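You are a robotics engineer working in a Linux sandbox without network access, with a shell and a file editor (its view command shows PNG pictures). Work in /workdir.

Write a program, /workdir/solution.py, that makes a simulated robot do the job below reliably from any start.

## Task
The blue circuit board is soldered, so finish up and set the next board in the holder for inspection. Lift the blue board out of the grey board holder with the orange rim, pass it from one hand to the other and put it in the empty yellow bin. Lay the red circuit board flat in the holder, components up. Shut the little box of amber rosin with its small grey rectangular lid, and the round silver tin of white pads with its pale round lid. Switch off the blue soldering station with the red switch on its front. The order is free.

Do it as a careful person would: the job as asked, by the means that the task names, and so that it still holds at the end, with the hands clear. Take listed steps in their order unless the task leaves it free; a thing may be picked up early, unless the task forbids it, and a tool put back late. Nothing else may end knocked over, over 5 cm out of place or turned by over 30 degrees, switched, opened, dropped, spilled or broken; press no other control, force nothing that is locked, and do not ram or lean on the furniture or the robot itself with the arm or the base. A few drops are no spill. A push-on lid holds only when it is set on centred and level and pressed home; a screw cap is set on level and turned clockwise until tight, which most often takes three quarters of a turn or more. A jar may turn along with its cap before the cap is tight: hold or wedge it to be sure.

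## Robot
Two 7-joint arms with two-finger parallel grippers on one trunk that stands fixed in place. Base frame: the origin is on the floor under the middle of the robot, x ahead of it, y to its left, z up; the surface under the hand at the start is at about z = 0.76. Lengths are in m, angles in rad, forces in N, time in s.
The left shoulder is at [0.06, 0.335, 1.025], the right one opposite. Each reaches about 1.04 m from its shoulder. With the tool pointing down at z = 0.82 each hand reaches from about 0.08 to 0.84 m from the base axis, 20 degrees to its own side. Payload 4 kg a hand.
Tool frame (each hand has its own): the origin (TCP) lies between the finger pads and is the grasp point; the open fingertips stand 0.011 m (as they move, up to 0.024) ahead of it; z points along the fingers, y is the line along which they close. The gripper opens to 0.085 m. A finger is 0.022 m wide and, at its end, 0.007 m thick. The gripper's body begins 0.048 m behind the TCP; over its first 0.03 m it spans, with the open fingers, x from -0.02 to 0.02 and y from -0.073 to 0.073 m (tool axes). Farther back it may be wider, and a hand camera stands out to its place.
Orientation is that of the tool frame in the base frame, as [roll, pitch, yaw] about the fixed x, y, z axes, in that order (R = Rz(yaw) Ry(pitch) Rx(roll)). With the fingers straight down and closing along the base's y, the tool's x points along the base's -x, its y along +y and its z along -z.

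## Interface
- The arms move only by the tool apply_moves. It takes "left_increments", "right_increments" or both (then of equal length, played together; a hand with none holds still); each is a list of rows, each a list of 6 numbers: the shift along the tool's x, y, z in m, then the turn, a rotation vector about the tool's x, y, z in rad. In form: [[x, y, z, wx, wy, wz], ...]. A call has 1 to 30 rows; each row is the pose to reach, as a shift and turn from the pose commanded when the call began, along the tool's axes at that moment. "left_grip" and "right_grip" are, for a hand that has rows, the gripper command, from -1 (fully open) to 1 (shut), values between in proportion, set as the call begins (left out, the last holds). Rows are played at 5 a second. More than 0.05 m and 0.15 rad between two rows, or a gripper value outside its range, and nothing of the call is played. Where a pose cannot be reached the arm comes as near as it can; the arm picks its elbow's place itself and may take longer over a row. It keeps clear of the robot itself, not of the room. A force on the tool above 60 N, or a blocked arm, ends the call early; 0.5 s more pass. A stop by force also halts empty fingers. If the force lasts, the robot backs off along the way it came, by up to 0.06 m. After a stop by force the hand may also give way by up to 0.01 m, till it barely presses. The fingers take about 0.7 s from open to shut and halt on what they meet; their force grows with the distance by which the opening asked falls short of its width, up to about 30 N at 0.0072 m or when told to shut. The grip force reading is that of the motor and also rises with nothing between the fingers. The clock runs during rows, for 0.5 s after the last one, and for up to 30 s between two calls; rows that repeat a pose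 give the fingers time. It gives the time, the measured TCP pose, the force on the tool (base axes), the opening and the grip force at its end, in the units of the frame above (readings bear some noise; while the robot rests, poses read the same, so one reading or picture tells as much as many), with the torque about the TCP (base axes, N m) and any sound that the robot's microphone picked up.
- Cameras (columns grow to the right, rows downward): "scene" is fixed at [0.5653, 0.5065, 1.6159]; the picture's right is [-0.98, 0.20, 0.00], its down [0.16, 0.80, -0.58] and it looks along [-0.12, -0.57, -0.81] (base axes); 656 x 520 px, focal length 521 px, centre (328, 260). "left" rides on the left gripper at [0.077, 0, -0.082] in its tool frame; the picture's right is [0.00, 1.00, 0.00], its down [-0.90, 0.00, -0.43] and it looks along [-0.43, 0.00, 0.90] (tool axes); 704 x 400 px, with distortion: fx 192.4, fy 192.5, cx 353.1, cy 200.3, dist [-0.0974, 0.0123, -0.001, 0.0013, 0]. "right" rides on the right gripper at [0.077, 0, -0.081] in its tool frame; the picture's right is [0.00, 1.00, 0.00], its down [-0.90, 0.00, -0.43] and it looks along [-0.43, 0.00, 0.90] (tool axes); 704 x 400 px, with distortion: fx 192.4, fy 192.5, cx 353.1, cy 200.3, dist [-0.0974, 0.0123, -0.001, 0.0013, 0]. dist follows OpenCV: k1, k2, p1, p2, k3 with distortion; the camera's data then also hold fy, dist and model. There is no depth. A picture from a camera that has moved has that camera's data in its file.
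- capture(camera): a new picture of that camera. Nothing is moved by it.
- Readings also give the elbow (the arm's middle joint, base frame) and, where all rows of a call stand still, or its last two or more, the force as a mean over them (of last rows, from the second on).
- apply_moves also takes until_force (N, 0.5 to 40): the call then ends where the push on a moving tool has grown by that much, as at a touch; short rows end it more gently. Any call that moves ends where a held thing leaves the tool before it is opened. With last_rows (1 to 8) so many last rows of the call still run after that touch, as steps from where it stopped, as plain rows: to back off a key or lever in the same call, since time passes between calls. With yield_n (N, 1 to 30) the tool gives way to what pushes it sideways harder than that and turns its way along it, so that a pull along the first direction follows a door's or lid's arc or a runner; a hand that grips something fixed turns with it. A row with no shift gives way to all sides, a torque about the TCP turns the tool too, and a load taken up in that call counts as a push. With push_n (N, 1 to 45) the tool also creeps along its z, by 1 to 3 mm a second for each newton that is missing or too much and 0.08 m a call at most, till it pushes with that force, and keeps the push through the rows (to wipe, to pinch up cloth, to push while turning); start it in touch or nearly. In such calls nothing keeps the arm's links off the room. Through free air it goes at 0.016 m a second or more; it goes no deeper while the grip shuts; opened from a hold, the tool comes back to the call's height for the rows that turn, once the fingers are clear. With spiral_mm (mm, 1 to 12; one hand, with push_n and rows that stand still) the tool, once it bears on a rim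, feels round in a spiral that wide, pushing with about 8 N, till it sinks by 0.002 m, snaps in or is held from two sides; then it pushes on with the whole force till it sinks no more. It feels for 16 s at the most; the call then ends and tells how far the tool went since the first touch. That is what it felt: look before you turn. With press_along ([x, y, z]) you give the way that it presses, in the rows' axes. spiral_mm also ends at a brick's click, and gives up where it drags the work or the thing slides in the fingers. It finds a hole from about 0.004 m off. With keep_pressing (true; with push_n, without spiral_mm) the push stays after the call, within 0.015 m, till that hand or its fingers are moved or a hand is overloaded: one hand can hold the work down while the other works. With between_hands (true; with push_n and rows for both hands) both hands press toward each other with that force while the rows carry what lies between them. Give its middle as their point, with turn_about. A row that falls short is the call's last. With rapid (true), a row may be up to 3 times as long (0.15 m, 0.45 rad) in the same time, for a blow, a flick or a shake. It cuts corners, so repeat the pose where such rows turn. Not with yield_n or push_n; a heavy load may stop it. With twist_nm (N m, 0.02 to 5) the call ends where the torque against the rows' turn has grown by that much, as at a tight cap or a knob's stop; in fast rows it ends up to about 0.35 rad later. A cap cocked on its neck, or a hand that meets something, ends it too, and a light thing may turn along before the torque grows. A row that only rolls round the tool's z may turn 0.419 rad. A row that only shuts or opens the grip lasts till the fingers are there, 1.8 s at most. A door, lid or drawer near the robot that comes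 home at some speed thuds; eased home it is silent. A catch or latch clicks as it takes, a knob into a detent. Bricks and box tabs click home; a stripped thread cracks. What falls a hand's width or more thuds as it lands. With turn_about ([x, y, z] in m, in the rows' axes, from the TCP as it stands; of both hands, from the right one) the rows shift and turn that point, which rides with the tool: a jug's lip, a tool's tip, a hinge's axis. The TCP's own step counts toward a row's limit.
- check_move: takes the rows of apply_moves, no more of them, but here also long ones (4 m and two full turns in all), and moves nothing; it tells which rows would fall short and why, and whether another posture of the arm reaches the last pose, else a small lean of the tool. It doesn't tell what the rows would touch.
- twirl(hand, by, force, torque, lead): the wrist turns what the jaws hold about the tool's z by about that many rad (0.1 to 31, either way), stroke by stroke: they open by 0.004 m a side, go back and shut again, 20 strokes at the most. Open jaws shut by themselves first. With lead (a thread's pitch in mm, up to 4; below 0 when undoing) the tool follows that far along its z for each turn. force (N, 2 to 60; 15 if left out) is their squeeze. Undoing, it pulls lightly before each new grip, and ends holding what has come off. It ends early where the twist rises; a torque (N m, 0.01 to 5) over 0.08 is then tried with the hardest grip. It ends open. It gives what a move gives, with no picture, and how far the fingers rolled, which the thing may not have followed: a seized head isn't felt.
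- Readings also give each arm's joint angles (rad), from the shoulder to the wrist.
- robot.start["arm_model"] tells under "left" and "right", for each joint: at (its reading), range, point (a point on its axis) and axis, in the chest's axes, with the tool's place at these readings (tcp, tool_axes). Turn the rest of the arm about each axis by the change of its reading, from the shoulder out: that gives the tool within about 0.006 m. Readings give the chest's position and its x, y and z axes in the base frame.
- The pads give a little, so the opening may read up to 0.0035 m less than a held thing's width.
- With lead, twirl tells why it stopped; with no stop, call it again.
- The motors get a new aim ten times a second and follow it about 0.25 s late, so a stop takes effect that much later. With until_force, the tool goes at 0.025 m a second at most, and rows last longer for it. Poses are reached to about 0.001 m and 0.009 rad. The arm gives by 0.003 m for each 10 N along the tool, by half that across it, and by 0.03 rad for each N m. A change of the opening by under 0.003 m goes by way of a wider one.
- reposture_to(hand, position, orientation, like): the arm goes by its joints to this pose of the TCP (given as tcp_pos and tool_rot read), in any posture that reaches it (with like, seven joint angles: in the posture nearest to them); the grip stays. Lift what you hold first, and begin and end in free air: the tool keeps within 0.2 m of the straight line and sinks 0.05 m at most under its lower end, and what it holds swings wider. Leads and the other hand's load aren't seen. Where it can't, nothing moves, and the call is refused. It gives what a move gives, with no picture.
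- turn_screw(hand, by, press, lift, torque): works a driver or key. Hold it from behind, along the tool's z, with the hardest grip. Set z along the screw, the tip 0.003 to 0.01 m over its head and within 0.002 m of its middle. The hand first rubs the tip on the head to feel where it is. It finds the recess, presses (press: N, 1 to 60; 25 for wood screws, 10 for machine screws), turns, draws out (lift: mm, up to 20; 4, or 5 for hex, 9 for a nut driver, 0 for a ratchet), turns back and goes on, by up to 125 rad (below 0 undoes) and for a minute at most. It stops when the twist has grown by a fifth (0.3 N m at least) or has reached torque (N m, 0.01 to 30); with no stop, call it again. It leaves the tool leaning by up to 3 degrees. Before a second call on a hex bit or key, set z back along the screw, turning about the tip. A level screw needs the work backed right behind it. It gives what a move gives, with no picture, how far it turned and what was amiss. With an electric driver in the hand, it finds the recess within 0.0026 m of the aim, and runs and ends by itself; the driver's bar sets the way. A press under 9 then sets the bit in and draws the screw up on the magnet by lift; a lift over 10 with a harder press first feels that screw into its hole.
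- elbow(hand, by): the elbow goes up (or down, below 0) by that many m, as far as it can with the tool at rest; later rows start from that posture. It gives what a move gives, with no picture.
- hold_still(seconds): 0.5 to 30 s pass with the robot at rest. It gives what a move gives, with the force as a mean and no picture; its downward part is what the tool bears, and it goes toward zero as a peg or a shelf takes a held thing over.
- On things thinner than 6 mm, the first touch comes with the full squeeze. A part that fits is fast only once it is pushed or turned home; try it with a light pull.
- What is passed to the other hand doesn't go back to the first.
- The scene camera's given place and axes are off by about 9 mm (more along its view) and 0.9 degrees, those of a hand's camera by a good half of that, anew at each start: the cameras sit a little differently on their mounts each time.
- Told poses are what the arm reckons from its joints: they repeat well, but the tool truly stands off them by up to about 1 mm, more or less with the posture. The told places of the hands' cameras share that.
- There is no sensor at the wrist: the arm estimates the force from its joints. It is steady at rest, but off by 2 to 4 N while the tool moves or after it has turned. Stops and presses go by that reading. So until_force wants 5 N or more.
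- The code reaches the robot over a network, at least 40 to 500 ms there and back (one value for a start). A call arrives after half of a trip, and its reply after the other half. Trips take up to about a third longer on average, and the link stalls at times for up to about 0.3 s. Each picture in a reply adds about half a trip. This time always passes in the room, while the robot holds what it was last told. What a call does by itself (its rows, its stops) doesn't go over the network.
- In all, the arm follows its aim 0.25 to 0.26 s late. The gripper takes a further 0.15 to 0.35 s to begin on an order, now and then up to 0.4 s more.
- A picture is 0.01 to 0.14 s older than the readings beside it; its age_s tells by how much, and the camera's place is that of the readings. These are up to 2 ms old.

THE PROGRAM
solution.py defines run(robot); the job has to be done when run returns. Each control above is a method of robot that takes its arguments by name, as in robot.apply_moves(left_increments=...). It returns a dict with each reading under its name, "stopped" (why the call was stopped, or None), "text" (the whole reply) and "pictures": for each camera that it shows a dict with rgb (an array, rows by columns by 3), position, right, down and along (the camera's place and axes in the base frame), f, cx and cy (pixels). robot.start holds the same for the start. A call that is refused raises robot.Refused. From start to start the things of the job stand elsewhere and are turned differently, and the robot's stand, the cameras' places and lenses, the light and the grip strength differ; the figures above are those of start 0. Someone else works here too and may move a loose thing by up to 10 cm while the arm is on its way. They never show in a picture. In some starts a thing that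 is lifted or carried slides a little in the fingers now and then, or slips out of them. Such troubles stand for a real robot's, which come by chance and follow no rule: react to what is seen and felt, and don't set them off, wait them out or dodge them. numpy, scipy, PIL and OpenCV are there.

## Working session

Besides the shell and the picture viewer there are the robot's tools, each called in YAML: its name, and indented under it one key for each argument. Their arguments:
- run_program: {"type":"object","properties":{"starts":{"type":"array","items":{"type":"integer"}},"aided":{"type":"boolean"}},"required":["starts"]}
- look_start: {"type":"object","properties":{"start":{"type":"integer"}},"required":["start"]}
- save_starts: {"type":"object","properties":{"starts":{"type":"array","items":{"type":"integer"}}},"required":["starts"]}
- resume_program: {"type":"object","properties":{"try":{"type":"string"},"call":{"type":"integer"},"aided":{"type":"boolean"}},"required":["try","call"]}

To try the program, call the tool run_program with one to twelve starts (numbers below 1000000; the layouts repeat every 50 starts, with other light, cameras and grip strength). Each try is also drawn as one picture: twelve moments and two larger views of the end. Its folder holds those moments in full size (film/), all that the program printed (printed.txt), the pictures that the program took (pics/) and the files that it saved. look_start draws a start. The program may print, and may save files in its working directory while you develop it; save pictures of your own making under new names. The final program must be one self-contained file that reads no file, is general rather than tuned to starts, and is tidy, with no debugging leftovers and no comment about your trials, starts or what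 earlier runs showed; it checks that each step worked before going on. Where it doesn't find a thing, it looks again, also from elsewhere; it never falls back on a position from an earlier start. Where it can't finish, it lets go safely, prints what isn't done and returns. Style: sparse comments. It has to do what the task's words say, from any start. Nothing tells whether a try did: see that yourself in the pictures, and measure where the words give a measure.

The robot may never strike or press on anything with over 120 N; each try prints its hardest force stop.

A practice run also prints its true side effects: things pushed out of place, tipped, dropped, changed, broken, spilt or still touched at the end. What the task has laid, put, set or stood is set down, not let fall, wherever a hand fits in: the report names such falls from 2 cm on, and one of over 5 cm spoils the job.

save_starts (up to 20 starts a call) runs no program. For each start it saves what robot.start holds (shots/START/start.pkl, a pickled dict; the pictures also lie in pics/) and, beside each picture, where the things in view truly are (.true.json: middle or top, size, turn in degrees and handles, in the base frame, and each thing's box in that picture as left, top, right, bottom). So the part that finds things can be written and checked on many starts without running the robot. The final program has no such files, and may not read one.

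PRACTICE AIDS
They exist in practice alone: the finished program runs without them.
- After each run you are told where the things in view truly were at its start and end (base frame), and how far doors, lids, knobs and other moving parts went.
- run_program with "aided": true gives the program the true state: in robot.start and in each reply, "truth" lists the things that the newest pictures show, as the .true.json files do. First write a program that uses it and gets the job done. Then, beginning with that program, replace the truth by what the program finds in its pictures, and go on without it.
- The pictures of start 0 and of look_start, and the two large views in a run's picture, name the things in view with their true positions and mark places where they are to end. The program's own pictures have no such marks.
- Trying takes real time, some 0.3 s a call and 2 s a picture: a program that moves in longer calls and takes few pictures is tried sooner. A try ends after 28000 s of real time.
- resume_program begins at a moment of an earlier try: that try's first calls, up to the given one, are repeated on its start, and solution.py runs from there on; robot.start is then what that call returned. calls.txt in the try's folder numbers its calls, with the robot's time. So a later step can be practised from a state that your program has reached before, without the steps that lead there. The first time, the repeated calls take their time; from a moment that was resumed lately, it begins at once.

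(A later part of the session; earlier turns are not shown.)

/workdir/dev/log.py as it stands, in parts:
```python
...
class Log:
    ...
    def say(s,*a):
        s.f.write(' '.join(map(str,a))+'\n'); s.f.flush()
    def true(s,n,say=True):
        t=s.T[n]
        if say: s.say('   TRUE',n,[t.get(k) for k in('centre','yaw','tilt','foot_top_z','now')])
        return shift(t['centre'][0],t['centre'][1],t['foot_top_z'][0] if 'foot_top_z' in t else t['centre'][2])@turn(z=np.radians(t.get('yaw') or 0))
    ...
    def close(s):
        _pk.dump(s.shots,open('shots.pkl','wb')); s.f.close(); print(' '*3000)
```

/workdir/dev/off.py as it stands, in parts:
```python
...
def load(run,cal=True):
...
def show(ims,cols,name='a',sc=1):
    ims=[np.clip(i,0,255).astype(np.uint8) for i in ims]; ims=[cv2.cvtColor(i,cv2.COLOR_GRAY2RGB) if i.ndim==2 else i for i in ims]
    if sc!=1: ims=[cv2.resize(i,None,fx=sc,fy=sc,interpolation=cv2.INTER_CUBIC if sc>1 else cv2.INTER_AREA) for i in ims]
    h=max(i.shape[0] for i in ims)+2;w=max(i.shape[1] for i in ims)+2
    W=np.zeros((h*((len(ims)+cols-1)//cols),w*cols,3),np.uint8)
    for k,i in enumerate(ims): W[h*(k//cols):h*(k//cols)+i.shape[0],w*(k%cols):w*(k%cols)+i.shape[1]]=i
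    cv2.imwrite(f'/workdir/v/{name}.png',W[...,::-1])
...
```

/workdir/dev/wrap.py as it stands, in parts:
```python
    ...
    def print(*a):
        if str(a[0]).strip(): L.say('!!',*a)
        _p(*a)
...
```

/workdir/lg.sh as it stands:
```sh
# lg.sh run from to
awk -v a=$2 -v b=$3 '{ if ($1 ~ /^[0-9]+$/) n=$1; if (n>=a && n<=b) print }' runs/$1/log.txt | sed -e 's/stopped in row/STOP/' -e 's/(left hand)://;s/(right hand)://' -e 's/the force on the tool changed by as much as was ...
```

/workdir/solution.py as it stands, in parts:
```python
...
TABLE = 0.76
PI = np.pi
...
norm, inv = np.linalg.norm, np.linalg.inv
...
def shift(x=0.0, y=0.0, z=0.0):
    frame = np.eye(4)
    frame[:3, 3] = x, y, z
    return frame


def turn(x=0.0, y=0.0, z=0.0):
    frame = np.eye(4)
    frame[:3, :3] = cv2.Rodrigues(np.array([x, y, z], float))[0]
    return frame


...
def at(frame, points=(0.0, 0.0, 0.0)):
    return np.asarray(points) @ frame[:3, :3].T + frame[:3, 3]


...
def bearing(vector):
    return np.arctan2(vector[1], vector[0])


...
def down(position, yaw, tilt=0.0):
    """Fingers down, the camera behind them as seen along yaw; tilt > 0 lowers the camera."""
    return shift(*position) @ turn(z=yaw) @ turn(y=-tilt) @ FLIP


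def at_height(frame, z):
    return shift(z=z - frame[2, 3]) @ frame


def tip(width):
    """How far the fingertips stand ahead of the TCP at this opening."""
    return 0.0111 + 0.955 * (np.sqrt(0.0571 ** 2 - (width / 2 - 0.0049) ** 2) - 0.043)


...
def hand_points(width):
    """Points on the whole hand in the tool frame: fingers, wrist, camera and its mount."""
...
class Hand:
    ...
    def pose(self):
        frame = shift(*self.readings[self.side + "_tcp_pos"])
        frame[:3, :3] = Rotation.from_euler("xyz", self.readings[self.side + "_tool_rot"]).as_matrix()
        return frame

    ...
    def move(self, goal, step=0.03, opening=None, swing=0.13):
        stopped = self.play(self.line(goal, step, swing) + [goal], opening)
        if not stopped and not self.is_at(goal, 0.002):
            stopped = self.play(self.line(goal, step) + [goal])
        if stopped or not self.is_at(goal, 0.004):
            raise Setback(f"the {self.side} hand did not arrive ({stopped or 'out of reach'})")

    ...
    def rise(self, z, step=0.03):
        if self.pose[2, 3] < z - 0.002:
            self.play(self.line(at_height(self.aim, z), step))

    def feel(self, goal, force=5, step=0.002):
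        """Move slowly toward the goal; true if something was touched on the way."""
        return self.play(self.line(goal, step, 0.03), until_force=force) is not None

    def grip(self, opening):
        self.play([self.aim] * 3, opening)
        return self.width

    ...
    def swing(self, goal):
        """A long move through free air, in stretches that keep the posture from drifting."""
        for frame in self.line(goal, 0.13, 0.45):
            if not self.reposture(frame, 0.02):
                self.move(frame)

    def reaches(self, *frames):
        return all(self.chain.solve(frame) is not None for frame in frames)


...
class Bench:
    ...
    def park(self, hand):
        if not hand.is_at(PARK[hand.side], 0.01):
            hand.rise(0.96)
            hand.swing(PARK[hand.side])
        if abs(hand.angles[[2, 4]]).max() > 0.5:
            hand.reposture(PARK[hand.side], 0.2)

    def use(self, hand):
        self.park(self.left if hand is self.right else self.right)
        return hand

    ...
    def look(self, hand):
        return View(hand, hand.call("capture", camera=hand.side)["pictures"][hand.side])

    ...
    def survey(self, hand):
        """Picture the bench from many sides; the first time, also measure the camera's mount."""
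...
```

View /workdir/v/a.png

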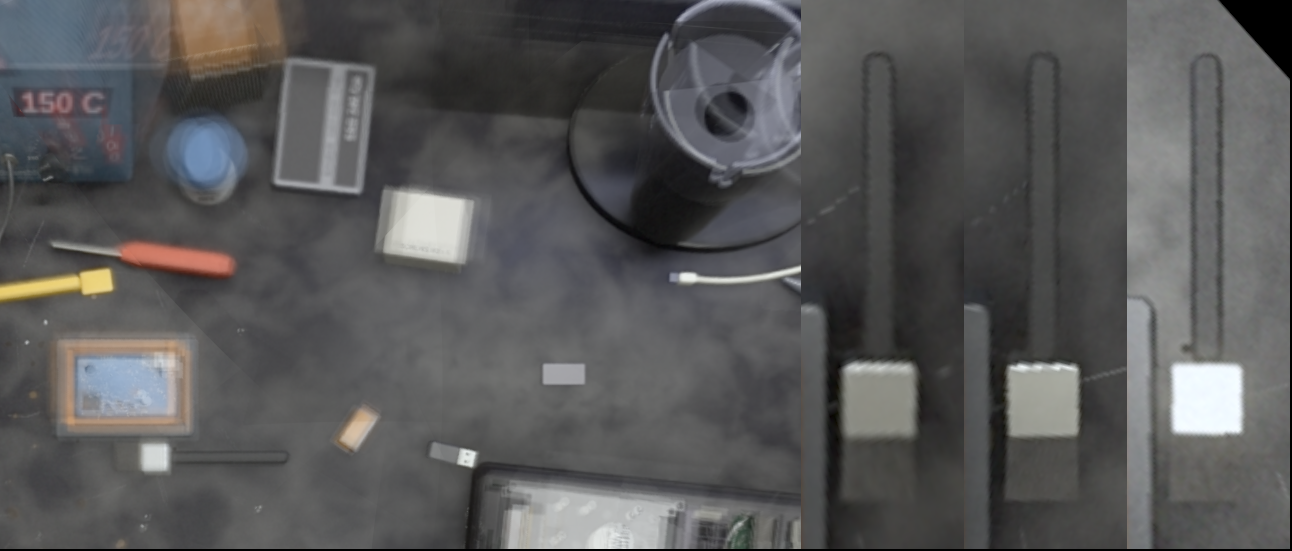

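```bash
cd /workdir && cat > dev/e21.py <<'E'
def run(robot):
    L=Log(robot); B=Bench(L); h=B.right
    try:
        B.park(B.left); B.park(h); h.grip(0.01)
        def probe(f,tag):
            low=at(f,hand_points(.01))[:,2].min(); g=shift(z=TABLE-low)@f
            h.swing(at_height(g,max(.89,g[2,3]+.05))); h.move(shift(z=.012)@g)
            t=h.feel(shift(z=-.04)@g)
            L.say('## PROBE',tag,t,'true support %.1f model %.1f'%((h.pose[2,3]-TABLE)*1000,(g[2,3]-TABLE)*1000))
            h.rise(max(.89,g[2,3]+.05))
        for t in (.6,.7,.8,.9,1.1,1.3): probe(down((.6,-.05,.9),PI/2,t),t)
        for r in (.4,.8,1.2,1.57,2.0,2.4,2.8): probe(down((.6,-.05,.9),PI/2,1.1)@turn(z=-r),('roll',r))
        for t in (-.8,-.9,-1.,-1.1,-1.2,-1.35): probe(down((.6,-.05,.9),-PI/2,t),t)
    except Exception: L.say(_tb.format_exc())
    L.close()
E
cat src/[a-z]_*.py dev/log.py dev/e21.py > solution.py
```

```text
(no output)
```

run_program:
  starts: [26]
  aided: true

```text
start 26: the program ran to its end; ended at 181 s after 93 calls; force stops 0; side effects: none; picture: runs/015_start26/film.png
truly, at the start (base frame, m): blue power board middle [0.58, 0.07, 0.779], turned -90.0 degrees; yellow parts bin middle [0.434, 0.314, 0.79], turned -179.0 degrees; salvaged circuit board middle [0.452, -0.096, 0.765], turned -22.0 degrees; board holder bed top [0.58, 0.07, 0.774], turned -90.0 degrees; rosin box middle [0.814, -0.239, 0.766], turned -34.0 degrees; alcohol pad tin middle [0.303, -0.037, 0.771], turned -107.0 degrees; soldering station switch middle [0.743, 0.084, 0.803], turned to 12.0 degrees (shut -12.0, open 12.0); battery lock slider middle [0.309, -0.231, 0.791], slid to 0.0 (shut 0.0, open 0.003); laptop fan wheel middle [0.349, -0.254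, 0.785], turned to 0.0 degrees (shut 0.0, open 360.0); drive caddy middle [0.466, -0.294, 0.785], turned -96.0 degrees; alcohol tin lid middle [0.32, 0.07, 0.761], turned -90.0 degrees; dust brush middle [0.524, 0.008, 0.765], turned 90.0 degrees; board holder middle [0.58, 0.07, 0.77], turned -90.0 degrees; card reader middle [0.526, -0.19, 0.764], turned 77.0 degrees; iron cord middle [0.62, 0.195, 0.771]; rechargeable cell middle [0.578, 0.281, 0.767], turned -113.0 degrees
truly, at the end (base frame, m): blue power board middle [0.58, 0.07, 0.779], turned -90.0 degrees; yellow parts bin middle [0.434, 0.314, 0.79], turned -179.0 degrees; salvaged circuit board middle [0.452, -0.096, 0.765], turned -22.0 degrees; board holder bed top [0.58, 0.07, 0.774], turned -90.0 degrees; rosin box middle [0.814, -0.239, 0.766], turned -34.0 degrees; alcohol pad tin middle [0.303, -0.037, 0.771], turned -107.0 degrees; soldering station switch middle [0.743, 0.084, 0.803], turned to 12.0 degrees (shut -12.0, open 12.0); dust brush middle [0.524, 0.008, 0.765], turned 90.0 degrees; cross screwdriver middle [0.683, 0.06, 0.768], turned 82.0 degrees; board holder middle [0.58, 0.07, 0.77], turned -90.0 degrees; screw carton lid middle [0.699, -0.17, 0.777], turned -98.0 degrees; paste pot lid middle [0.75, 0.005, 0.78], turned -90.0 degrees; small screw carton middle [0.699, -0.17, 0.768], turned -98.0 degrees; card reader middle [0.526, -0.19, 0.764], turned 77.0 degrees; thermal paste pot middle [0.75, 0.005, 0.769], turned -90.0 degrees; solid state drive middle [0.785, -0.088, 0.763], turned -6.0 degrees
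truly, parts that move: soldering station switch turns from -12 (shut) to 12 (open) degrees: 12 at the start, 12 to 12 on the way, 12 at the end; battery lock slider slides from 0 (shut) to 3 (open) mm: 0 at the start, 0 to 0 on the way, 0 at the end; laptop fan wheel turns from 0 (shut) to 360 (open) degrees: 0 at the start, 0 to 0 on the way, 0 at the end; pad minus key slides from 0 (shut) to 3 (open) mm: -0 at the start, -0 to -0 on the way, -0 at the end; pad plus key slides from 0 (shut) to 3 (open) mm: -0 at the start, -0 to -0 on the way, -0 at the end; pad enter key slides from 0 (shut) to 3 (open) mm: -0 at the start, -0 to -0 on the way, -0 at the end; pad nine key slides from 0 (shut) to 3 (open) mm: -0 at the start, -0 to -0 on the way, -0 at the end; pad star key slides from 0 (shut) to 3 (open) mm: -0 at the start, -0 to -0 on the way, -0 at the end
```

```bash
cd /workdir && grep -E '##|Error|Setb|REF' runs/015_*/log.txt | cut -c1-200
```

```text
## PROBE 0.6 True true support 26.3 model 26.5
## PROBE 0.7 True true support 25.4 model 25.9
## PROBE 0.8 True true support 24.6 model 25.0
## PROBE 0.9 True true support 23.4 model 29.4
## PROBE 1.1 True true support 38.6 model 55.0
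## PROBE 1.3 True true support 63.7 model 78.4
## PROBE ('roll', 0.4) True true support 36.0 model 53.9
## PROBE ('roll', 0.8) True true support 24.6 model 38.1
## PROBE ('roll', 1.2) True true support 26.7 model 37.1
## PROBE ('roll', 1.57) True true support 25.8 model 34.5
## PROBE ('roll', 2.0) True true support 25.9 model 36.8
## PROBE ('roll', 2.4) True true support 22.9 model 29.1
## PROBE ('roll', 2.8) True true support 23.0 model 24.0
## PROBE -0.8 True true support 24.3 model 25.0
## PROBE -0.9 True true support 23.5 model 23.9
## PROBE -1.0 True true support 22.3 model 22.5
## PROBE -1.1 True true support 20.7 model 20.9
## PROBE -1.2 True true support 18.8 model 24.1
## PROBE -1.35 True true support 32.5 model 37.2
```

```bash
cd /workdir && cat > dev/e22.py <<'E'
def run(robot):
    L=Log(robot); B=Bench(L); h=B.right
    try:
        o=shift(*np.array(L.T['board holder bed']['top'][:2])-[0.58,0.07])
        M=o@shift(.804,-.169,.81)@turn(z=-.08); ash=at(o,(.72,-.361,0))
        B.park(B.left); B.park(h)
        for name,S,length,r,w,rt in (('cross screwdriver',o@shift(.683,.06,TABLE)@turn(z=np.radians(82)),.148,.008,.016,.002),):
            g=shift(-length/2)@down((.017,0,.001),PI,-1.05)@shift(.011,0,-tip(w))
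            h.swing(at_height(S@g,.89)); h.move(shift(z=.03)@S@g,opening=w+.012); B.look(h); L.say(L.T.get(name))
            h.move(shift(z=.008)@S@g); h.feel(S@g); h.grip(0); held=inv(h.pose)@S@shift(length/2,0,r-rt)
            h.move(shift(z=.012)@h.aim,.005); h.rise(.9); B.look(h); L.say(L.T.get(name), at(h.pose@held,(-length/2,0,0)))
            for k in range(4):
                L.capture(camera='scene'); box=L.true('rosin box'); b=at(box)
                d=(b-ash)[:2]; yaw=min(-.08,bearing(d)-np.arcsin(min(1,.108/norm(d))))
                u=at(inv(M),b)[0]; deep=u/np.cos(yaw+.08)
                if u<0: break
                over=min(.03,length-.012-deep); beta=.17
                L.say('## stroke',k,'yaw',yaw,'deep',deep,'over',over)
                def P(x,z): return shift(*b)@turn(z=yaw)@shift(x,0,z)@turn(y=beta)@inv(held)
                if k==0: h.move(shift(-.06,-.1)@h.aim); h.swing(at_height(P(-deep-.02,0),.9))
                else: h.move(at_height(P(-deep-.02,0),h.aim[2,3]))
                h.move(P(-deep-.005,.04)); h.feel(P(over,.016),6,.005); L.capture(camera='scene'); L.true('rosin box')
                z=.013-.003-max(0,over-.012)*beta
                h.move(P(over,z),.002); L.capture(camera='scene'); L.true('rosin box'); L.say(L.T.get(name))
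                h.move(P(over-.05,z-.002),.004); L.capture(camera='scene'); L.true('rosin box'); L.say(L.T.get(name))
                h.move(P(over-.05,.02),.004); h.move(P(-deep-.06,.045)); B.look(h)
    except Exception: L.say(_tb.format_exc())
    L.close()
E
cat src/[a-z]_*.py dev/log.py dev/e22.py > solution.py
```

```text
(no output)
```

run_program:
  starts: [30]
  aided: true

```text
start 30: the program ran to its end; ended at 126 s after 74 calls; force stops 0; side effects: screwdriver was pushed out of place; screwdriver is still touched; picture: runs/016_start30/film.png
truly, at the start (base frame, m): blue power board middle [0.63, 0.12, 0.779], turned -90.0 degrees; yellow parts bin middle [0.441, 0.295, 0.79], turned -12.0 degrees; salvaged circuit board middle [0.483, -0.038, 0.765], turned 6.0 degrees; board holder bed top [0.63, 0.12, 0.774], turned -90.0 degrees; rosin box middle [0.95, -0.241, 0.766], turned 59.0 degrees; alcohol pad tin middle [0.345, 0.003, 0.771], turned -158.0 degrees; soldering station switch middle [0.793, 0.134, 0.803], turned to 12.0 degrees (shut -12.0, open 12.0); battery lock slider middle [0.359, -0.181, 0.791], slid to 0.0 (shut 0.0, open 0.003); laptop fan wheel middle [0.399, -0.204, 0.785], turned to 0.0 degrees (shut 0.0, open 360.0); drive caddy middle [0.516, -0.244, 0.785], turned -96.0 degrees; card reader middle [0.576, -0.14, 0.764], turned 77.0 degrees; memory module middle [0.404, -0.341, 0.786], turned -96.0 degrees; memory module middle [0.394, -0.34, 0.782], turned -96.0 degrees; laptop lid middle [0.434, -0.334, 0.764], turned to -0.0 degrees (shut 0.0, open 130.0); laptop middle [0.433, -0.334, 0.78], turned -96.0 degrees; alcohol tin lid middle [0.37, 0.12, 0.761], turned -90.0 degrees
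truly, at the end (base frame, m): blue power board middle [0.63, 0.12, 0.779], turned -90.0 degrees; yellow parts bin middle [0.441, 0.295, 0.79], turned -12.0 degrees; salvaged circuit board middle [0.483, -0.038, 0.765], turned 6.0 degrees; board holder bed top [0.63, 0.12, 0.774], turned -90.0 degrees; rosin box middle [0.933, -0.237, 0.766], turned 60.0 degrees; alcohol pad tin middle [0.345, 0.003, 0.771], turned -158.0 degrees; soldering station switch middle [0.793, 0.134, 0.803], turned to 12.0 degrees (shut -12.0, open 12.0); cross screwdriver middle [0.716, -0.19, 0.822], turned -12.0 degrees; rosin box lid middle [0.64, -0.23, 0.762], turned -90.0 degrees; card reader middle [0.576, -0.14, 0.764], turned 77.0 degrees; screw carton lid middle [0.749, -0.12, 0.777], turned -98.0 degrees; small screw carton middle [0.749, -0.12, 0.768], turned -98.0 degrees; drive caddy middle [0.516, -0.244, 0.785], turned -96.0 degrees; ashtray collar middle [0.774, -0.308, 0.847], turned -105.0 degrees; data cable plug middle [0.716, -0.325, 0.763], turned 87.0 degrees; cup ashtray middle [0.774, -0.308, 0.805], turned -105.0 degrees
truly, parts that move: soldering station switch turns from -12 (shut) to 12 (open) degrees: 12 at the start, 12 to 12 on the way, 12 at the end; battery lock slider slides from 0 (shut) to 3 (open) mm: 0 at the start, 0 to 0 on the way, 0 at the end; laptop fan wheel turns from 0 (shut) to 360 (open) degrees: 0 at the start, 0 to 0 on the way, 0 at the end; laptop lid turns from 0 (shut) to 130 (open) degrees: -0 at the start, -0 to -0 on the way, -0 at the end; pad enter key slides from 0 (shut) to 3 (open) mm: -0 at the start, -0 to -0 on the way, -0 at the end; pad plus key slides from 0 (shut) to 3 (open) mm: -0 at the start, -0 to -0 on the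 way, -0 at the end; pad minus key slides from 0 (shut) to 3 (open) mm: -0 at the start, -0 to -0 on the way, -0 at the end; pad three key slides from 0 (shut) to 3 (open) mm: -0 at the start, -0 to -0 on the way, -0 at the end
```

```bash
cd /workdir && sh lg.sh 016_start30 0 999 220 | grep -v 'swing' | sed -e 's/ q [-0-9. ]*/ /'
```

```text
14 27s r move 722.5 37.4 812.7 | 3.14 -1.05 1.44 F 1.7 2.1 -1.4 w 27.5 
15 PIC right look<_run_module_as_main
{'name': 'cross screwdriver', 'centre': [0.733, 0.11, 0.768], 'size': [0.144, 0.018, 0.016], 'yaw': 82.0, 'tilt': 0, 'foot_top_z': [0.76, 0.776]}
16 28s r move 722.8 38.3 790.3 | 3.14 -1.05 1.44 F 1.1 1.6 -0.9 w 27.5 
17 30s r feel 723.2 38.0 782.6 | 3.14 -1.05 1.44 F 0.6 -0.3 1.0 w 27.5 
18 32s r grip 723.2 38.0 782.6 | 3.14 -1.05 1.44 F 0.6 0.1 0.6 w 18.0 
19 33s r move 722.5 37.5 795.1 | 3.14 -1.05 1.44 F 0.2 0.5 -2.7 w 18.0 
20 35s r rise 722.9 37.7 900.1 | 3.14 -1.05 1.44 F 0.2 0.5 -0.9 w 18.0 
21 PIC right look<_run_module_as_main
{'name': 'cross screwdriver', 'centre': [0.733, 0.109, 0.885], 'size': [0.144, 0.018, 0.016], 'yaw': 82.0, 'tilt': 0, 'foot_top_z': [0.878, 0.893]} [0.73262938 0.10970957 0.88349996]
22 PIC scene _run_module_as_main
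   TRUE rosin box [[0.95, -0.241, 0.766], 59.0, 0, [0.76, 0.773], None]
## stroke 0 yaw -0.22253259781263013 deep 0.10652275963631912 over 0.029477240363680865
23 37s r move 662.7 -62.4 900.3 | 3.14 -1.05 1.44 F 0.2 1.6 0.1 w 18.0 
29 51s r move 703.2 -185.7 841.0 | 3.14 -0.88 -0.22 F -0.9 0.3 -1.0 w 18.0 
30 56s r feel 818.4 -210.8 820.6 | 3.14 -0.88 -0.22 F -0.8 -0.4 -0.8 w 18.0 STOP 26  touch
31 PIC scene _run_module_as_main
   TRUE rosin box [[0.95, -0.241, 0.766], 59.0, 0, [0.76, 0.773], None]
32 60s r move 838.7 -216.5 807.7 | 3.13 -0.88 -0.21 F -4.4 1.1 -1.5 w 18.0 
33 PIC scene _run_module_as_main
   TRUE rosin box [[0.95, -0.241, 0.766], 59.0, 0, [0.76, 0.773], None]
{'name': 'cross screwdriver', 'centre': [0.906, -0.232, 0.782], 'size': [0.144, 0.018, 0.016], 'yaw': -13.0, 'tilt': 8, 'foot_top_z': [0.764, 0.8]}
34 64s r move 791.0 -205.6 807.1 | 3.14 -0.88 -0.22 F 2.2 -0.8 -1.3 w 18.0 
35 PIC scene _run_module_as_main
   TRUE rosin box [[0.933, -0.237, 0.767], 60.0, 3, [0.76, 0.774], None]
{'name': 'cross screwdriver', 'centre': [0.859, -0.221, 0.783], 'size': [0.144, 0.018, 0.016], 'yaw': -13.0, 'tilt': 7, 'foot_top_z': [0.766, 0.799]}
36 66s r move 791.7 -206.1 821.9 | 3.14 -0.88 -0.22 F -0.2 -0.8 -2.2 w 18.0 
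37 68s r move 648.8 -174.9 846.7 | 3.14 -0.88 -0.22 F 0.8 -1.0 -0.4 w 18.0 
38 PIC right look<_run_module_as_main
39 PIC scene _run_module_as_main
   TRUE rosin box [[0.933, -0.237, 0.766], 60.0, 0, [0.76, 0.773], None]
## stroke 1 yaw -0.22148527675238977 deep 0.08906726046853108 over 0.03
40 70s r move 687.7 -183.0 846.8 | -3.14 -0.88 -0.22 F -0.5 -0.9 -0.6 w 18.0 
41 71s r move 702.9 -186.4 841.1 | 3.14 -0.88 -0.22 F -0.7 -0.8 -0.3 w 18.0 
42 77s r feel 824.1 -213.6 817.5 | 3.14 -0.88 -0.22 F 0.1 -0.4 -1.0 w 18.0 
43 PIC scene _run_module_as_main
   TRUE rosin box [[0.933, -0.237, 0.766], 60.0, 0, [0.76, 0.773], None]
44 79s r move 823.8 -213.2 808.6 | 3.14 -0.88 -0.22 F 0.3 0.9 -0.1 w 18.0 
45 PIC scene _run_module_as_main
   TRUE rosin box [[0.933, -0.237, 0.766], 60.0, 0, [0.76, 0.773], None]
{'name': 'cross screwdriver', 'centre': [0.891, -0.228, 0.784], 'size': [0.144, 0.018, 0.016], 'yaw': -12.0, 'tilt': 7, 'foot_top_z': [0.767, 0.8]}
46 83s r move 774.8 -202.2 806.5 | -3.14 -0.88 -0.22 F 1.3 -0.3 -0.7 w 18.0 
47 PIC scene _run_module_as_main
   TRUE rosin box [[0.933, -0.237, 0.766], 60.0, 0, [0.76, 0.773], None]
{'name': 'cross screwdriver', 'centre': [0.842, -0.217, 0.781], 'size': [0.144, 0.018, 0.016], 'yaw': -12.0, 'tilt': 7, 'foot_top_z': [0.765, 0.798]}
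48 85s r move 775.0 -202.1 821.8 | 3.14 -0.88 -0.22 F -0.8 -1.3 -1.5 w 18.0 
49 87s r move 649.0 -174.5 846.6 | 3.14 -0.88 -0.22 F -0.1 -0.2 0.2 w 18.0 
50 PIC right look<_run_module_as_main
51 PIC scene _run_module_as_main
   TRUE rosin box [[0.933, -0.237, 0.766], 60.0, 0, [0.76, 0.773], None]
## stroke 2 yaw -0.22148527675238977 deep 0.08906726046853108 over 0.03
52 89s r move 688.6 -183.2 846.6 | 3.14 -0.88 -0.22 F 1.3 0.2 0.6 w 18.0 
53 90s r move 702.7 -186.0 841.4 | 3.14 -0.88 -0.22 F 1.3 -0.5 -1.0 w 18.0 
54 96s r feel 824.0 -213.5 817.5 | 3.14 -0.88 -0.22 F -1.4 -0.8 0.2 w 18.0 
55 PIC scene _run_module_as_main
   TRUE rosin box [[0.933, -0.237, 0.766], 60.0, 0, [0.76, 0.773], None]
56 98s r move 824.2 -213.3 808.3 | 3.14 -0.88 -0.22 F -0.6 -0.2 1.1 w 18.0 
57 PIC scene _run_module_as_main
   TRUE rosin box [[0.933, -0.237, 0.766], 60.0, 0, [0.76, 0.773], None]
{'name': 'cross screwdriver', 'centre': [0.891, -0.228, 0.783], 'size': [0.144, 0.018, 0.016], 'yaw': -12.0, 'tilt': 7, 'foot_top_z': [0.767, 0.8]}
58 102s r move 774.8 -202.3 806.1 | 3.14 -0.88 -0.22 F 0.4 0.3 0.4 w 18.0 
59 PIC scene _run_module_as_main
   TRUE rosin box [[0.933, -0.237, 0.766], 60.0, 0, [0.76, 0.773], None]
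{'name': 'cross screwdriver', 'centre': [0.842, -0.217, 0.782], 'size': [0.144, 0.018, 0.016], 'yaw': -12.0, 'tilt': 7, 'foot_top_z': [0.765, 0.798]}
60 104s r move 775.0 -202.3 822.0 | 3.14 -0.88 -0.22 F -1.3 -0.8 -0.5 w 18.0 
61 106s r move 648.8 -174.6 846.9 | 3.14 -0.88 -0.22 F 0.5 0.3 -0.3 w 18.0 
62 PIC right look<_run_module_as_main
63 PIC scene _run_module_as_main
   TRUE rosin box [[0.933, -0.237, 0.766], 60.0, 0, [0.76, 0.773], None]
## stroke 3 yaw -0.22148527675238977 deep 0.08906726046853108 over 0.03
64 108s r move 687.7 -183.3 846.4 | 3.14 -0.88 -0.22 F -0.8 -0.2 -0.1 w 18.0 
65 109s r move 702.8 -185.8 841.6 | 3.14 -0.88 -0.22 F -1.0 -0.4 0.4 w 18.0 
66 115s r feel 823.7 -213.4 817.2 | 3.14 -0.88 -0.22 F -0.9 0.8 -0.2 w 18.0 
67 PIC scene _run_module_as_main
   TRUE rosin box [[0.933, -0.237, 0.766], 60.0, 0, [0.76, 0.773], None]
68 117s r move 823.9 -213.5 807.9 | 3.14 -0.88 -0.22 F 0.2 0.1 0.8 w 18.0 
69 PIC scene _run_module_as_main
   TRUE rosin box [[0.933, -0.237, 0.766], 60.0, 0, [0.76, 0.773], None]
{'name': 'cross screwdriver', 'centre': [0.891, -0.229, 0.783], 'size': [0.144, 0.018, 0.016], 'yaw': -12.0, 'tilt': 7, 'foot_top_z': [0.766, 0.8]}
70 121s r move 774.9 -202.7 806.7 | 3.14 -0.88 -0.22 F 1.7 0.4 -0.4 w 18.0 
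71 PIC scene _run_module_as_main
   TRUE rosin box [[0.933, -0.237, 0.766], 60.0, 0, [0.76, 0.773], None]
{'name': 'cross screwdriver', 'centre': [0.842, -0.218, 0.782], 'size': [0.144, 0.018, 0.016], 'yaw': -12.0, 'tilt': 7, 'foot_top_z': [0.765, 0.799]}
72 123s r move 775.0 -202.9 821.9 | 3.14 -0.88 -0.22 F 1.0 0.3 -2.1 w 18.0 
73 125s r move 648.6 -175.0 846.6 | 3.14 -0.88 -0.22 F 2.2 -0.3 -0.5 w 18.0 
74 PIC right look<_run_module_as_main
```

```bash
cd /workdir && cat > dev/e23.py <<'E'
def run(robot):
    L=Log(robot); B=Bench(L); h=B.right
    try:
        o=shift(*np.array(L.T['board holder bed']['top'][:2])-[0.58,0.07])
        M=o@shift(.804,-.169,TABLE)@turn(z=-.08)
        for x in (B.right,B.left): B.park(x); B.survey(x)
        B.use(h)
        for p,y,t in (((-.1,.09,.13),PI,-.6),((0,.09,.11),PI,-.75),((.05,.09,.09),PI,-.85),((-.1,.09,.13),PI,-.6),((-.12,-.03,.12),PI,-.9),((-.17,-.04,.13),0,0),((-.1,-.04,.055),0.5,.75),((-.05,-.04,.05),0.5,.8),((-.17,-.04,.13),0.5,0.2)):
            f=M@down(p,y if y else .5,t)
            if h.reaches(f): h.swing(f); B.look(h)
            else: L.say('unreachable',p)
        for n in L.T: L.say(L.T[n])
    except Exception: L.say(_tb.format_exc())
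    L.close()
E
cat src/[a-z]_*.py dev/log.py dev/e23.py > solution.py
```

```text
(no output)
```

run_program:
  starts: [21,30]
  aided: true

```text
start 21: the program ran to its end; ended at 182 s after 106 calls; force stops 0; side effects: none; picture: runs/017_start21/film.png
truly, at the start (base frame, m): blue power board middle [0.53, 0.12, 0.779], turned -90.0 degrees; yellow parts bin middle [0.279, 0.343, 0.79], turned 59.0 degrees; salvaged circuit board middle [0.399, -0.013, 0.765], turned 70.0 degrees; board holder bed top [0.53, 0.12, 0.774], turned -90.0 degrees; rosin box middle [0.84, -0.307, 0.766], turned -26.0 degrees; alcohol pad tin middle [0.265, -0.023, 0.771], turned 54.0 degrees; soldering station switch middle [0.693, 0.134, 0.803], turned to 12.0 degrees (shut -12.0, open 12.0); soldering iron middle [0.656, 0.29, 0.803], turned -90.0 degrees; rechargeable cell middle [0.528, 0.331, 0.767], turned -113.0 degrees; iron cord middle [0.57, 0.245, 0.771]; rechargeable cell middle [0.516, 0.364, 0.767], turned -82.0 degrees; card reader middle [0.476, -0.14, 0.764], turned 77.0 degrees; drive caddy middle [0.416, -0.244, 0.785], turned -96.0 degrees; laptop fan wheel middle [0.299, -0.204, 0.785], turned to 0.0 degrees (shut 0.0, open 360.0); board holder middle [0.53, 0.12, 0.77], turned -90.0 degrees; brass wool middle [0.64, 0.363, 0.779], slid to -0.0 (shut 0.0, open 0.011)
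truly, at the end (base frame, m): blue power board middle [0.53, 0.12, 0.779], turned -90.0 degrees; yellow parts bin middle [0.279, 0.343, 0.79], turned 59.0 degrees; salvaged circuit board middle [0.399, -0.013, 0.765], turned 70.0 degrees; board holder bed top [0.53, 0.12, 0.774], turned -90.0 degrees; rosin box middle [0.84, -0.307, 0.766], turned -26.0 degrees; alcohol pad tin middle [0.265, -0.023, 0.771], turned 54.0 degrees; soldering station switch middle [0.693, 0.134, 0.803], turned to 12.0 degrees (shut -12.0, open 12.0); screw carton lid middle [0.649, -0.12, 0.777], turned -98.0 degrees; small screw carton middle [0.649, -0.12, 0.768], turned -98.0 degrees; solid state drive middle [0.735, -0.038, 0.763], turned -6.0 degrees; cup ashtray middle [0.67, -0.311, 0.805], turned -102.0 degrees; ashtray collar middle [0.67, -0.311, 0.847], turned -102.0 degrees; rosin box lid middle [0.54, -0.23, 0.762], turned -90.0 degrees; monitor middle [0.719, -0.34, 0.855], turned -95.0 degrees; phone battery middle [0.887, -0.089, 0.775], turned -97.0 degrees; stubby nut driver middle [0.9, -0.122, 0.769], turned -90.0 degrees
truly, parts that move: soldering station switch turns from -12 (shut) to 12 (open) degrees: 12 at the start, 12 to 12 on the way, 12 at the end; laptop fan wheel turns from 0 (shut) to 360 (open) degrees: 0 at the start, 0 to 0 on the way, 0 at the end; brass wool slides from 0 (shut) to 11 (open) mm: -0 at the start, -0 to -0 on the way, -0 at the end; battery lock slider slides from 0 (shut) to 3 (open) mm: 0 at the start, 0 to 0 on the way, 0 at the end; laptop lid turns from 0 (shut) to 130 (open) degrees: -0 at the start, -0 to -0 on the way, -0 at the end; mouse main button slides from 0 (shut) to 1 (open) mm: -0 at the start, -0 to -0 on the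 way, -0 at the end; mouse wheel turns from 0 (shut) to 360 (open) degrees: 0 at the start, 0 to 0 on the way, 0 at the end; mouse menu button slides from 0 (shut) to 1 (open) mm: -0 at the start, -0 to -0 on the way, -0 at the end

start 30: the program ran to its end; ended at 172 s after 106 calls; force stops 0; side effects: none; picture: runs/017_start30/film.png
truly, at the start (base frame, m): blue power board middle [0.63, 0.12, 0.779], turned -90.0 degrees; yellow parts bin middle [0.441, 0.295, 0.79], turned -12.0 degrees; salvaged circuit board middle [0.483, -0.038, 0.765], turned 6.0 degrees; board holder bed top [0.63, 0.12, 0.774], turned -90.0 degrees; rosin box middle [0.95, -0.241, 0.766], turned 59.0 degrees; alcohol pad tin middle [0.345, 0.003, 0.771], turned -158.0 degrees; soldering station switch middle [0.793, 0.134, 0.803], turned to 12.0 degrees (shut -12.0, open 12.0); battery lock slider middle [0.359, -0.181, 0.791], slid to 0.0 (shut 0.0, open 0.003); laptop fan wheel middle [0.399, -0.204, 0.785], turned to 0.0 degrees (shut 0.0, open 360.0); drive caddy middle [0.516, -0.244, 0.785], turned -96.0 degrees; card reader middle [0.576, -0.14, 0.764], turned 77.0 degrees; memory module middle [0.404, -0.341, 0.786], turned -96.0 degrees; memory module middle [0.394, -0.34, 0.782], turned -96.0 degrees; laptop lid middle [0.434, -0.334, 0.764], turned to -0.0 degrees (shut 0.0, open 130.0); laptop middle [0.433, -0.334, 0.78], turned -96.0 degrees; alcohol tin lid middle [0.37, 0.12, 0.761], turned -90.0 degrees
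truly, at the end (base frame, m): blue power board middle [0.63, 0.12, 0.779], turned -90.0 degrees; yellow parts bin middle [0.441, 0.295, 0.79], turned -12.0 degrees; salvaged circuit board middle [0.483, -0.038, 0.765], turned 6.0 degrees; board holder bed top [0.63, 0.12, 0.774], turned -90.0 degrees; rosin box middle [0.95, -0.241, 0.766], turned 59.0 degrees; alcohol pad tin middle [0.345, 0.003, 0.771], turned -158.0 degrees; soldering station switch middle [0.793, 0.134, 0.803], turned to 12.0 degrees (shut -12.0, open 12.0); screw carton lid middle [0.749, -0.12, 0.777], turned -98.0 degrees; small screw carton middle [0.749, -0.12, 0.768], turned -98.0 degrees; solid state drive middle [0.835, -0.038, 0.763], turned -6.0 degrees; cup ashtray middle [0.77, -0.311, 0.805], turned -102.0 degrees; ashtray collar middle [0.77, -0.311, 0.847], turned -102.0 degrees; rosin box lid middle [0.64, -0.23, 0.762], turned -90.0 degrees; monitor middle [0.819, -0.34, 0.855], turned -95.0 degrees; phone battery middle [0.987, -0.089, 0.775], turned -97.0 degrees; stubby nut driver middle [1.0, -0.122, 0.769], turned -90.0 degrees
truly, parts that move: soldering station switch turns from -12 (shut) to 12 (open) degrees: 12 at the start, 12 to 12 on the way, 12 at the end; battery lock slider slides from 0 (shut) to 3 (open) mm: 0 at the start, 0 to 0 on the way, 0 at the end; laptop fan wheel turns from 0 (shut) to 360 (open) degrees: 0 at the start, 0 to 0 on the way, 0 at the end; laptop lid turns from 0 (shut) to 130 (open) degrees: -0 at the start, -0 to -0 on the way, -0 at the end; mouse main button slides from 0 (shut) to 1 (open) mm: -0 at the start, -0 to -0 on the way, -0 at the end; mouse menu button slides from 0 (shut) to 1 (open) mm: -0 at the start, -0 to -0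 on the way, -0 at the end; pad enter key slides from 0 (shut) to 3 (open) mm: -0 at the start, -0 to -0 on the way, -0 at the end; pad plus key slides from 0 (shut) to 3 (open) mm: -0 at the start, -0 to -0 on the way, -0 at the end
```

```bash
cd /workdir && grep -E 'unreach|Error|Setb|stopped' runs/017_*/log.txt | cut -c1-200; python3 - <<'E'
import ast
for l in open('/workdir/runs/017_start21/log.txt'):
    if l[0]=='{':
        t=ast.literal_eval(l); c=t.get('centre')
        if c and c[0]+.05>.6 and -.55<c[1]-.05<.1: print(t['name'],round(c[0]+.05,3),round(c[1]-.05,3),t.get('size'),t.get('yaw'),t.get('foot_top_z'))
E
cat > dev/t6.py <<'E'
exec(open('/workdir/dev/off.py').read())
V=load('runs/017_start21')[16:]
g=lambda im:255*(np.clip(im,0,255)/255)**.6
show([g(V[i].rgb) for i in (1,2,6,7)],2,'a')
E
python3 dev/t6.py
```

```text
runs/017_start21/log.txt:unreachable (-0.17, -0.04, 0.13)
runs/017_start21/log.txt:unreachable (-0.17, -0.04, 0.13)
runs/017_start30/log.txt:unreachable (-0.17, -0.04, 0.13)
runs/017_start30/log.txt:unreachable (-0.17, -0.04, 0.13)
rosin box 0.89 -0.357 [0.034, 0.017, 0.013] -26.0 [0.76, 0.773]
soldering station switch 0.743 0.084 None None None
screw carton lid 0.699 -0.17 [0.062, 0.048, 0.002] -98.0 [0.776, 0.778]
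small screw carton 0.699 -0.17 [0.06, 0.046, 0.016] -98.0 [0.76, 0.776]
cross screwdriver 0.683 0.06 [0.144, 0.018, 0.016] 82.0 [0.76, 0.776]
solid state drive 0.785 -0.088 [0.1, 0.07, 0.007] -6.0 [0.76, 0.767]
paste pot lid 0.75 0.005 [0.047, 0.047, 0.003] -90.0 [0.779, 0.782]
thermal paste pot 0.75 0.005 [0.044, 0.044, 0.019] -90.0 [0.76, 0.779]
ashtray collar 0.72 -0.361 [0.083, 0.083, 0.013] -102.0 [0.84, 0.854]
cup ashtray 0.72 -0.361 [0.075, 0.073, 0.07] -102.0 [0.77, 0.84]
data cable plug 0.666 -0.375 [0.02, 0.007, 0.006] 87.0 [0.76, 0.766]
monitor panel 0.796 -0.393 None None None
monitor 0.769 -0.39 [0.214, 0.162, 0.19] -95.0 [0.76, 0.95]
cut data cable 0.678 -0.495 None None None
stylus 0.642 -0.502 [0.11, 0.009, 0.008] -116.0 [0.76, 0.768]
heat sink 0.84 0.0 [0.07, 0.07, 0.032] -80.0 [0.76, 0.792]
phone battery 0.937 -0.139 [0.061, 0.043, 0.005] -97.0 [0.76, 0.789]
stubby nut driver 0.95 -0.172 [0.073, 0.018, 0.018] -90.0 [0.76, 0.778]Traceback (most recent call last):
  File "/workdir/dev/t6.py", line 4, in <module>
    show([g(V[i].rgb) for i in (1,2,6,7)],2,'a')
            ~^^^
IndexError: list index out of range
```

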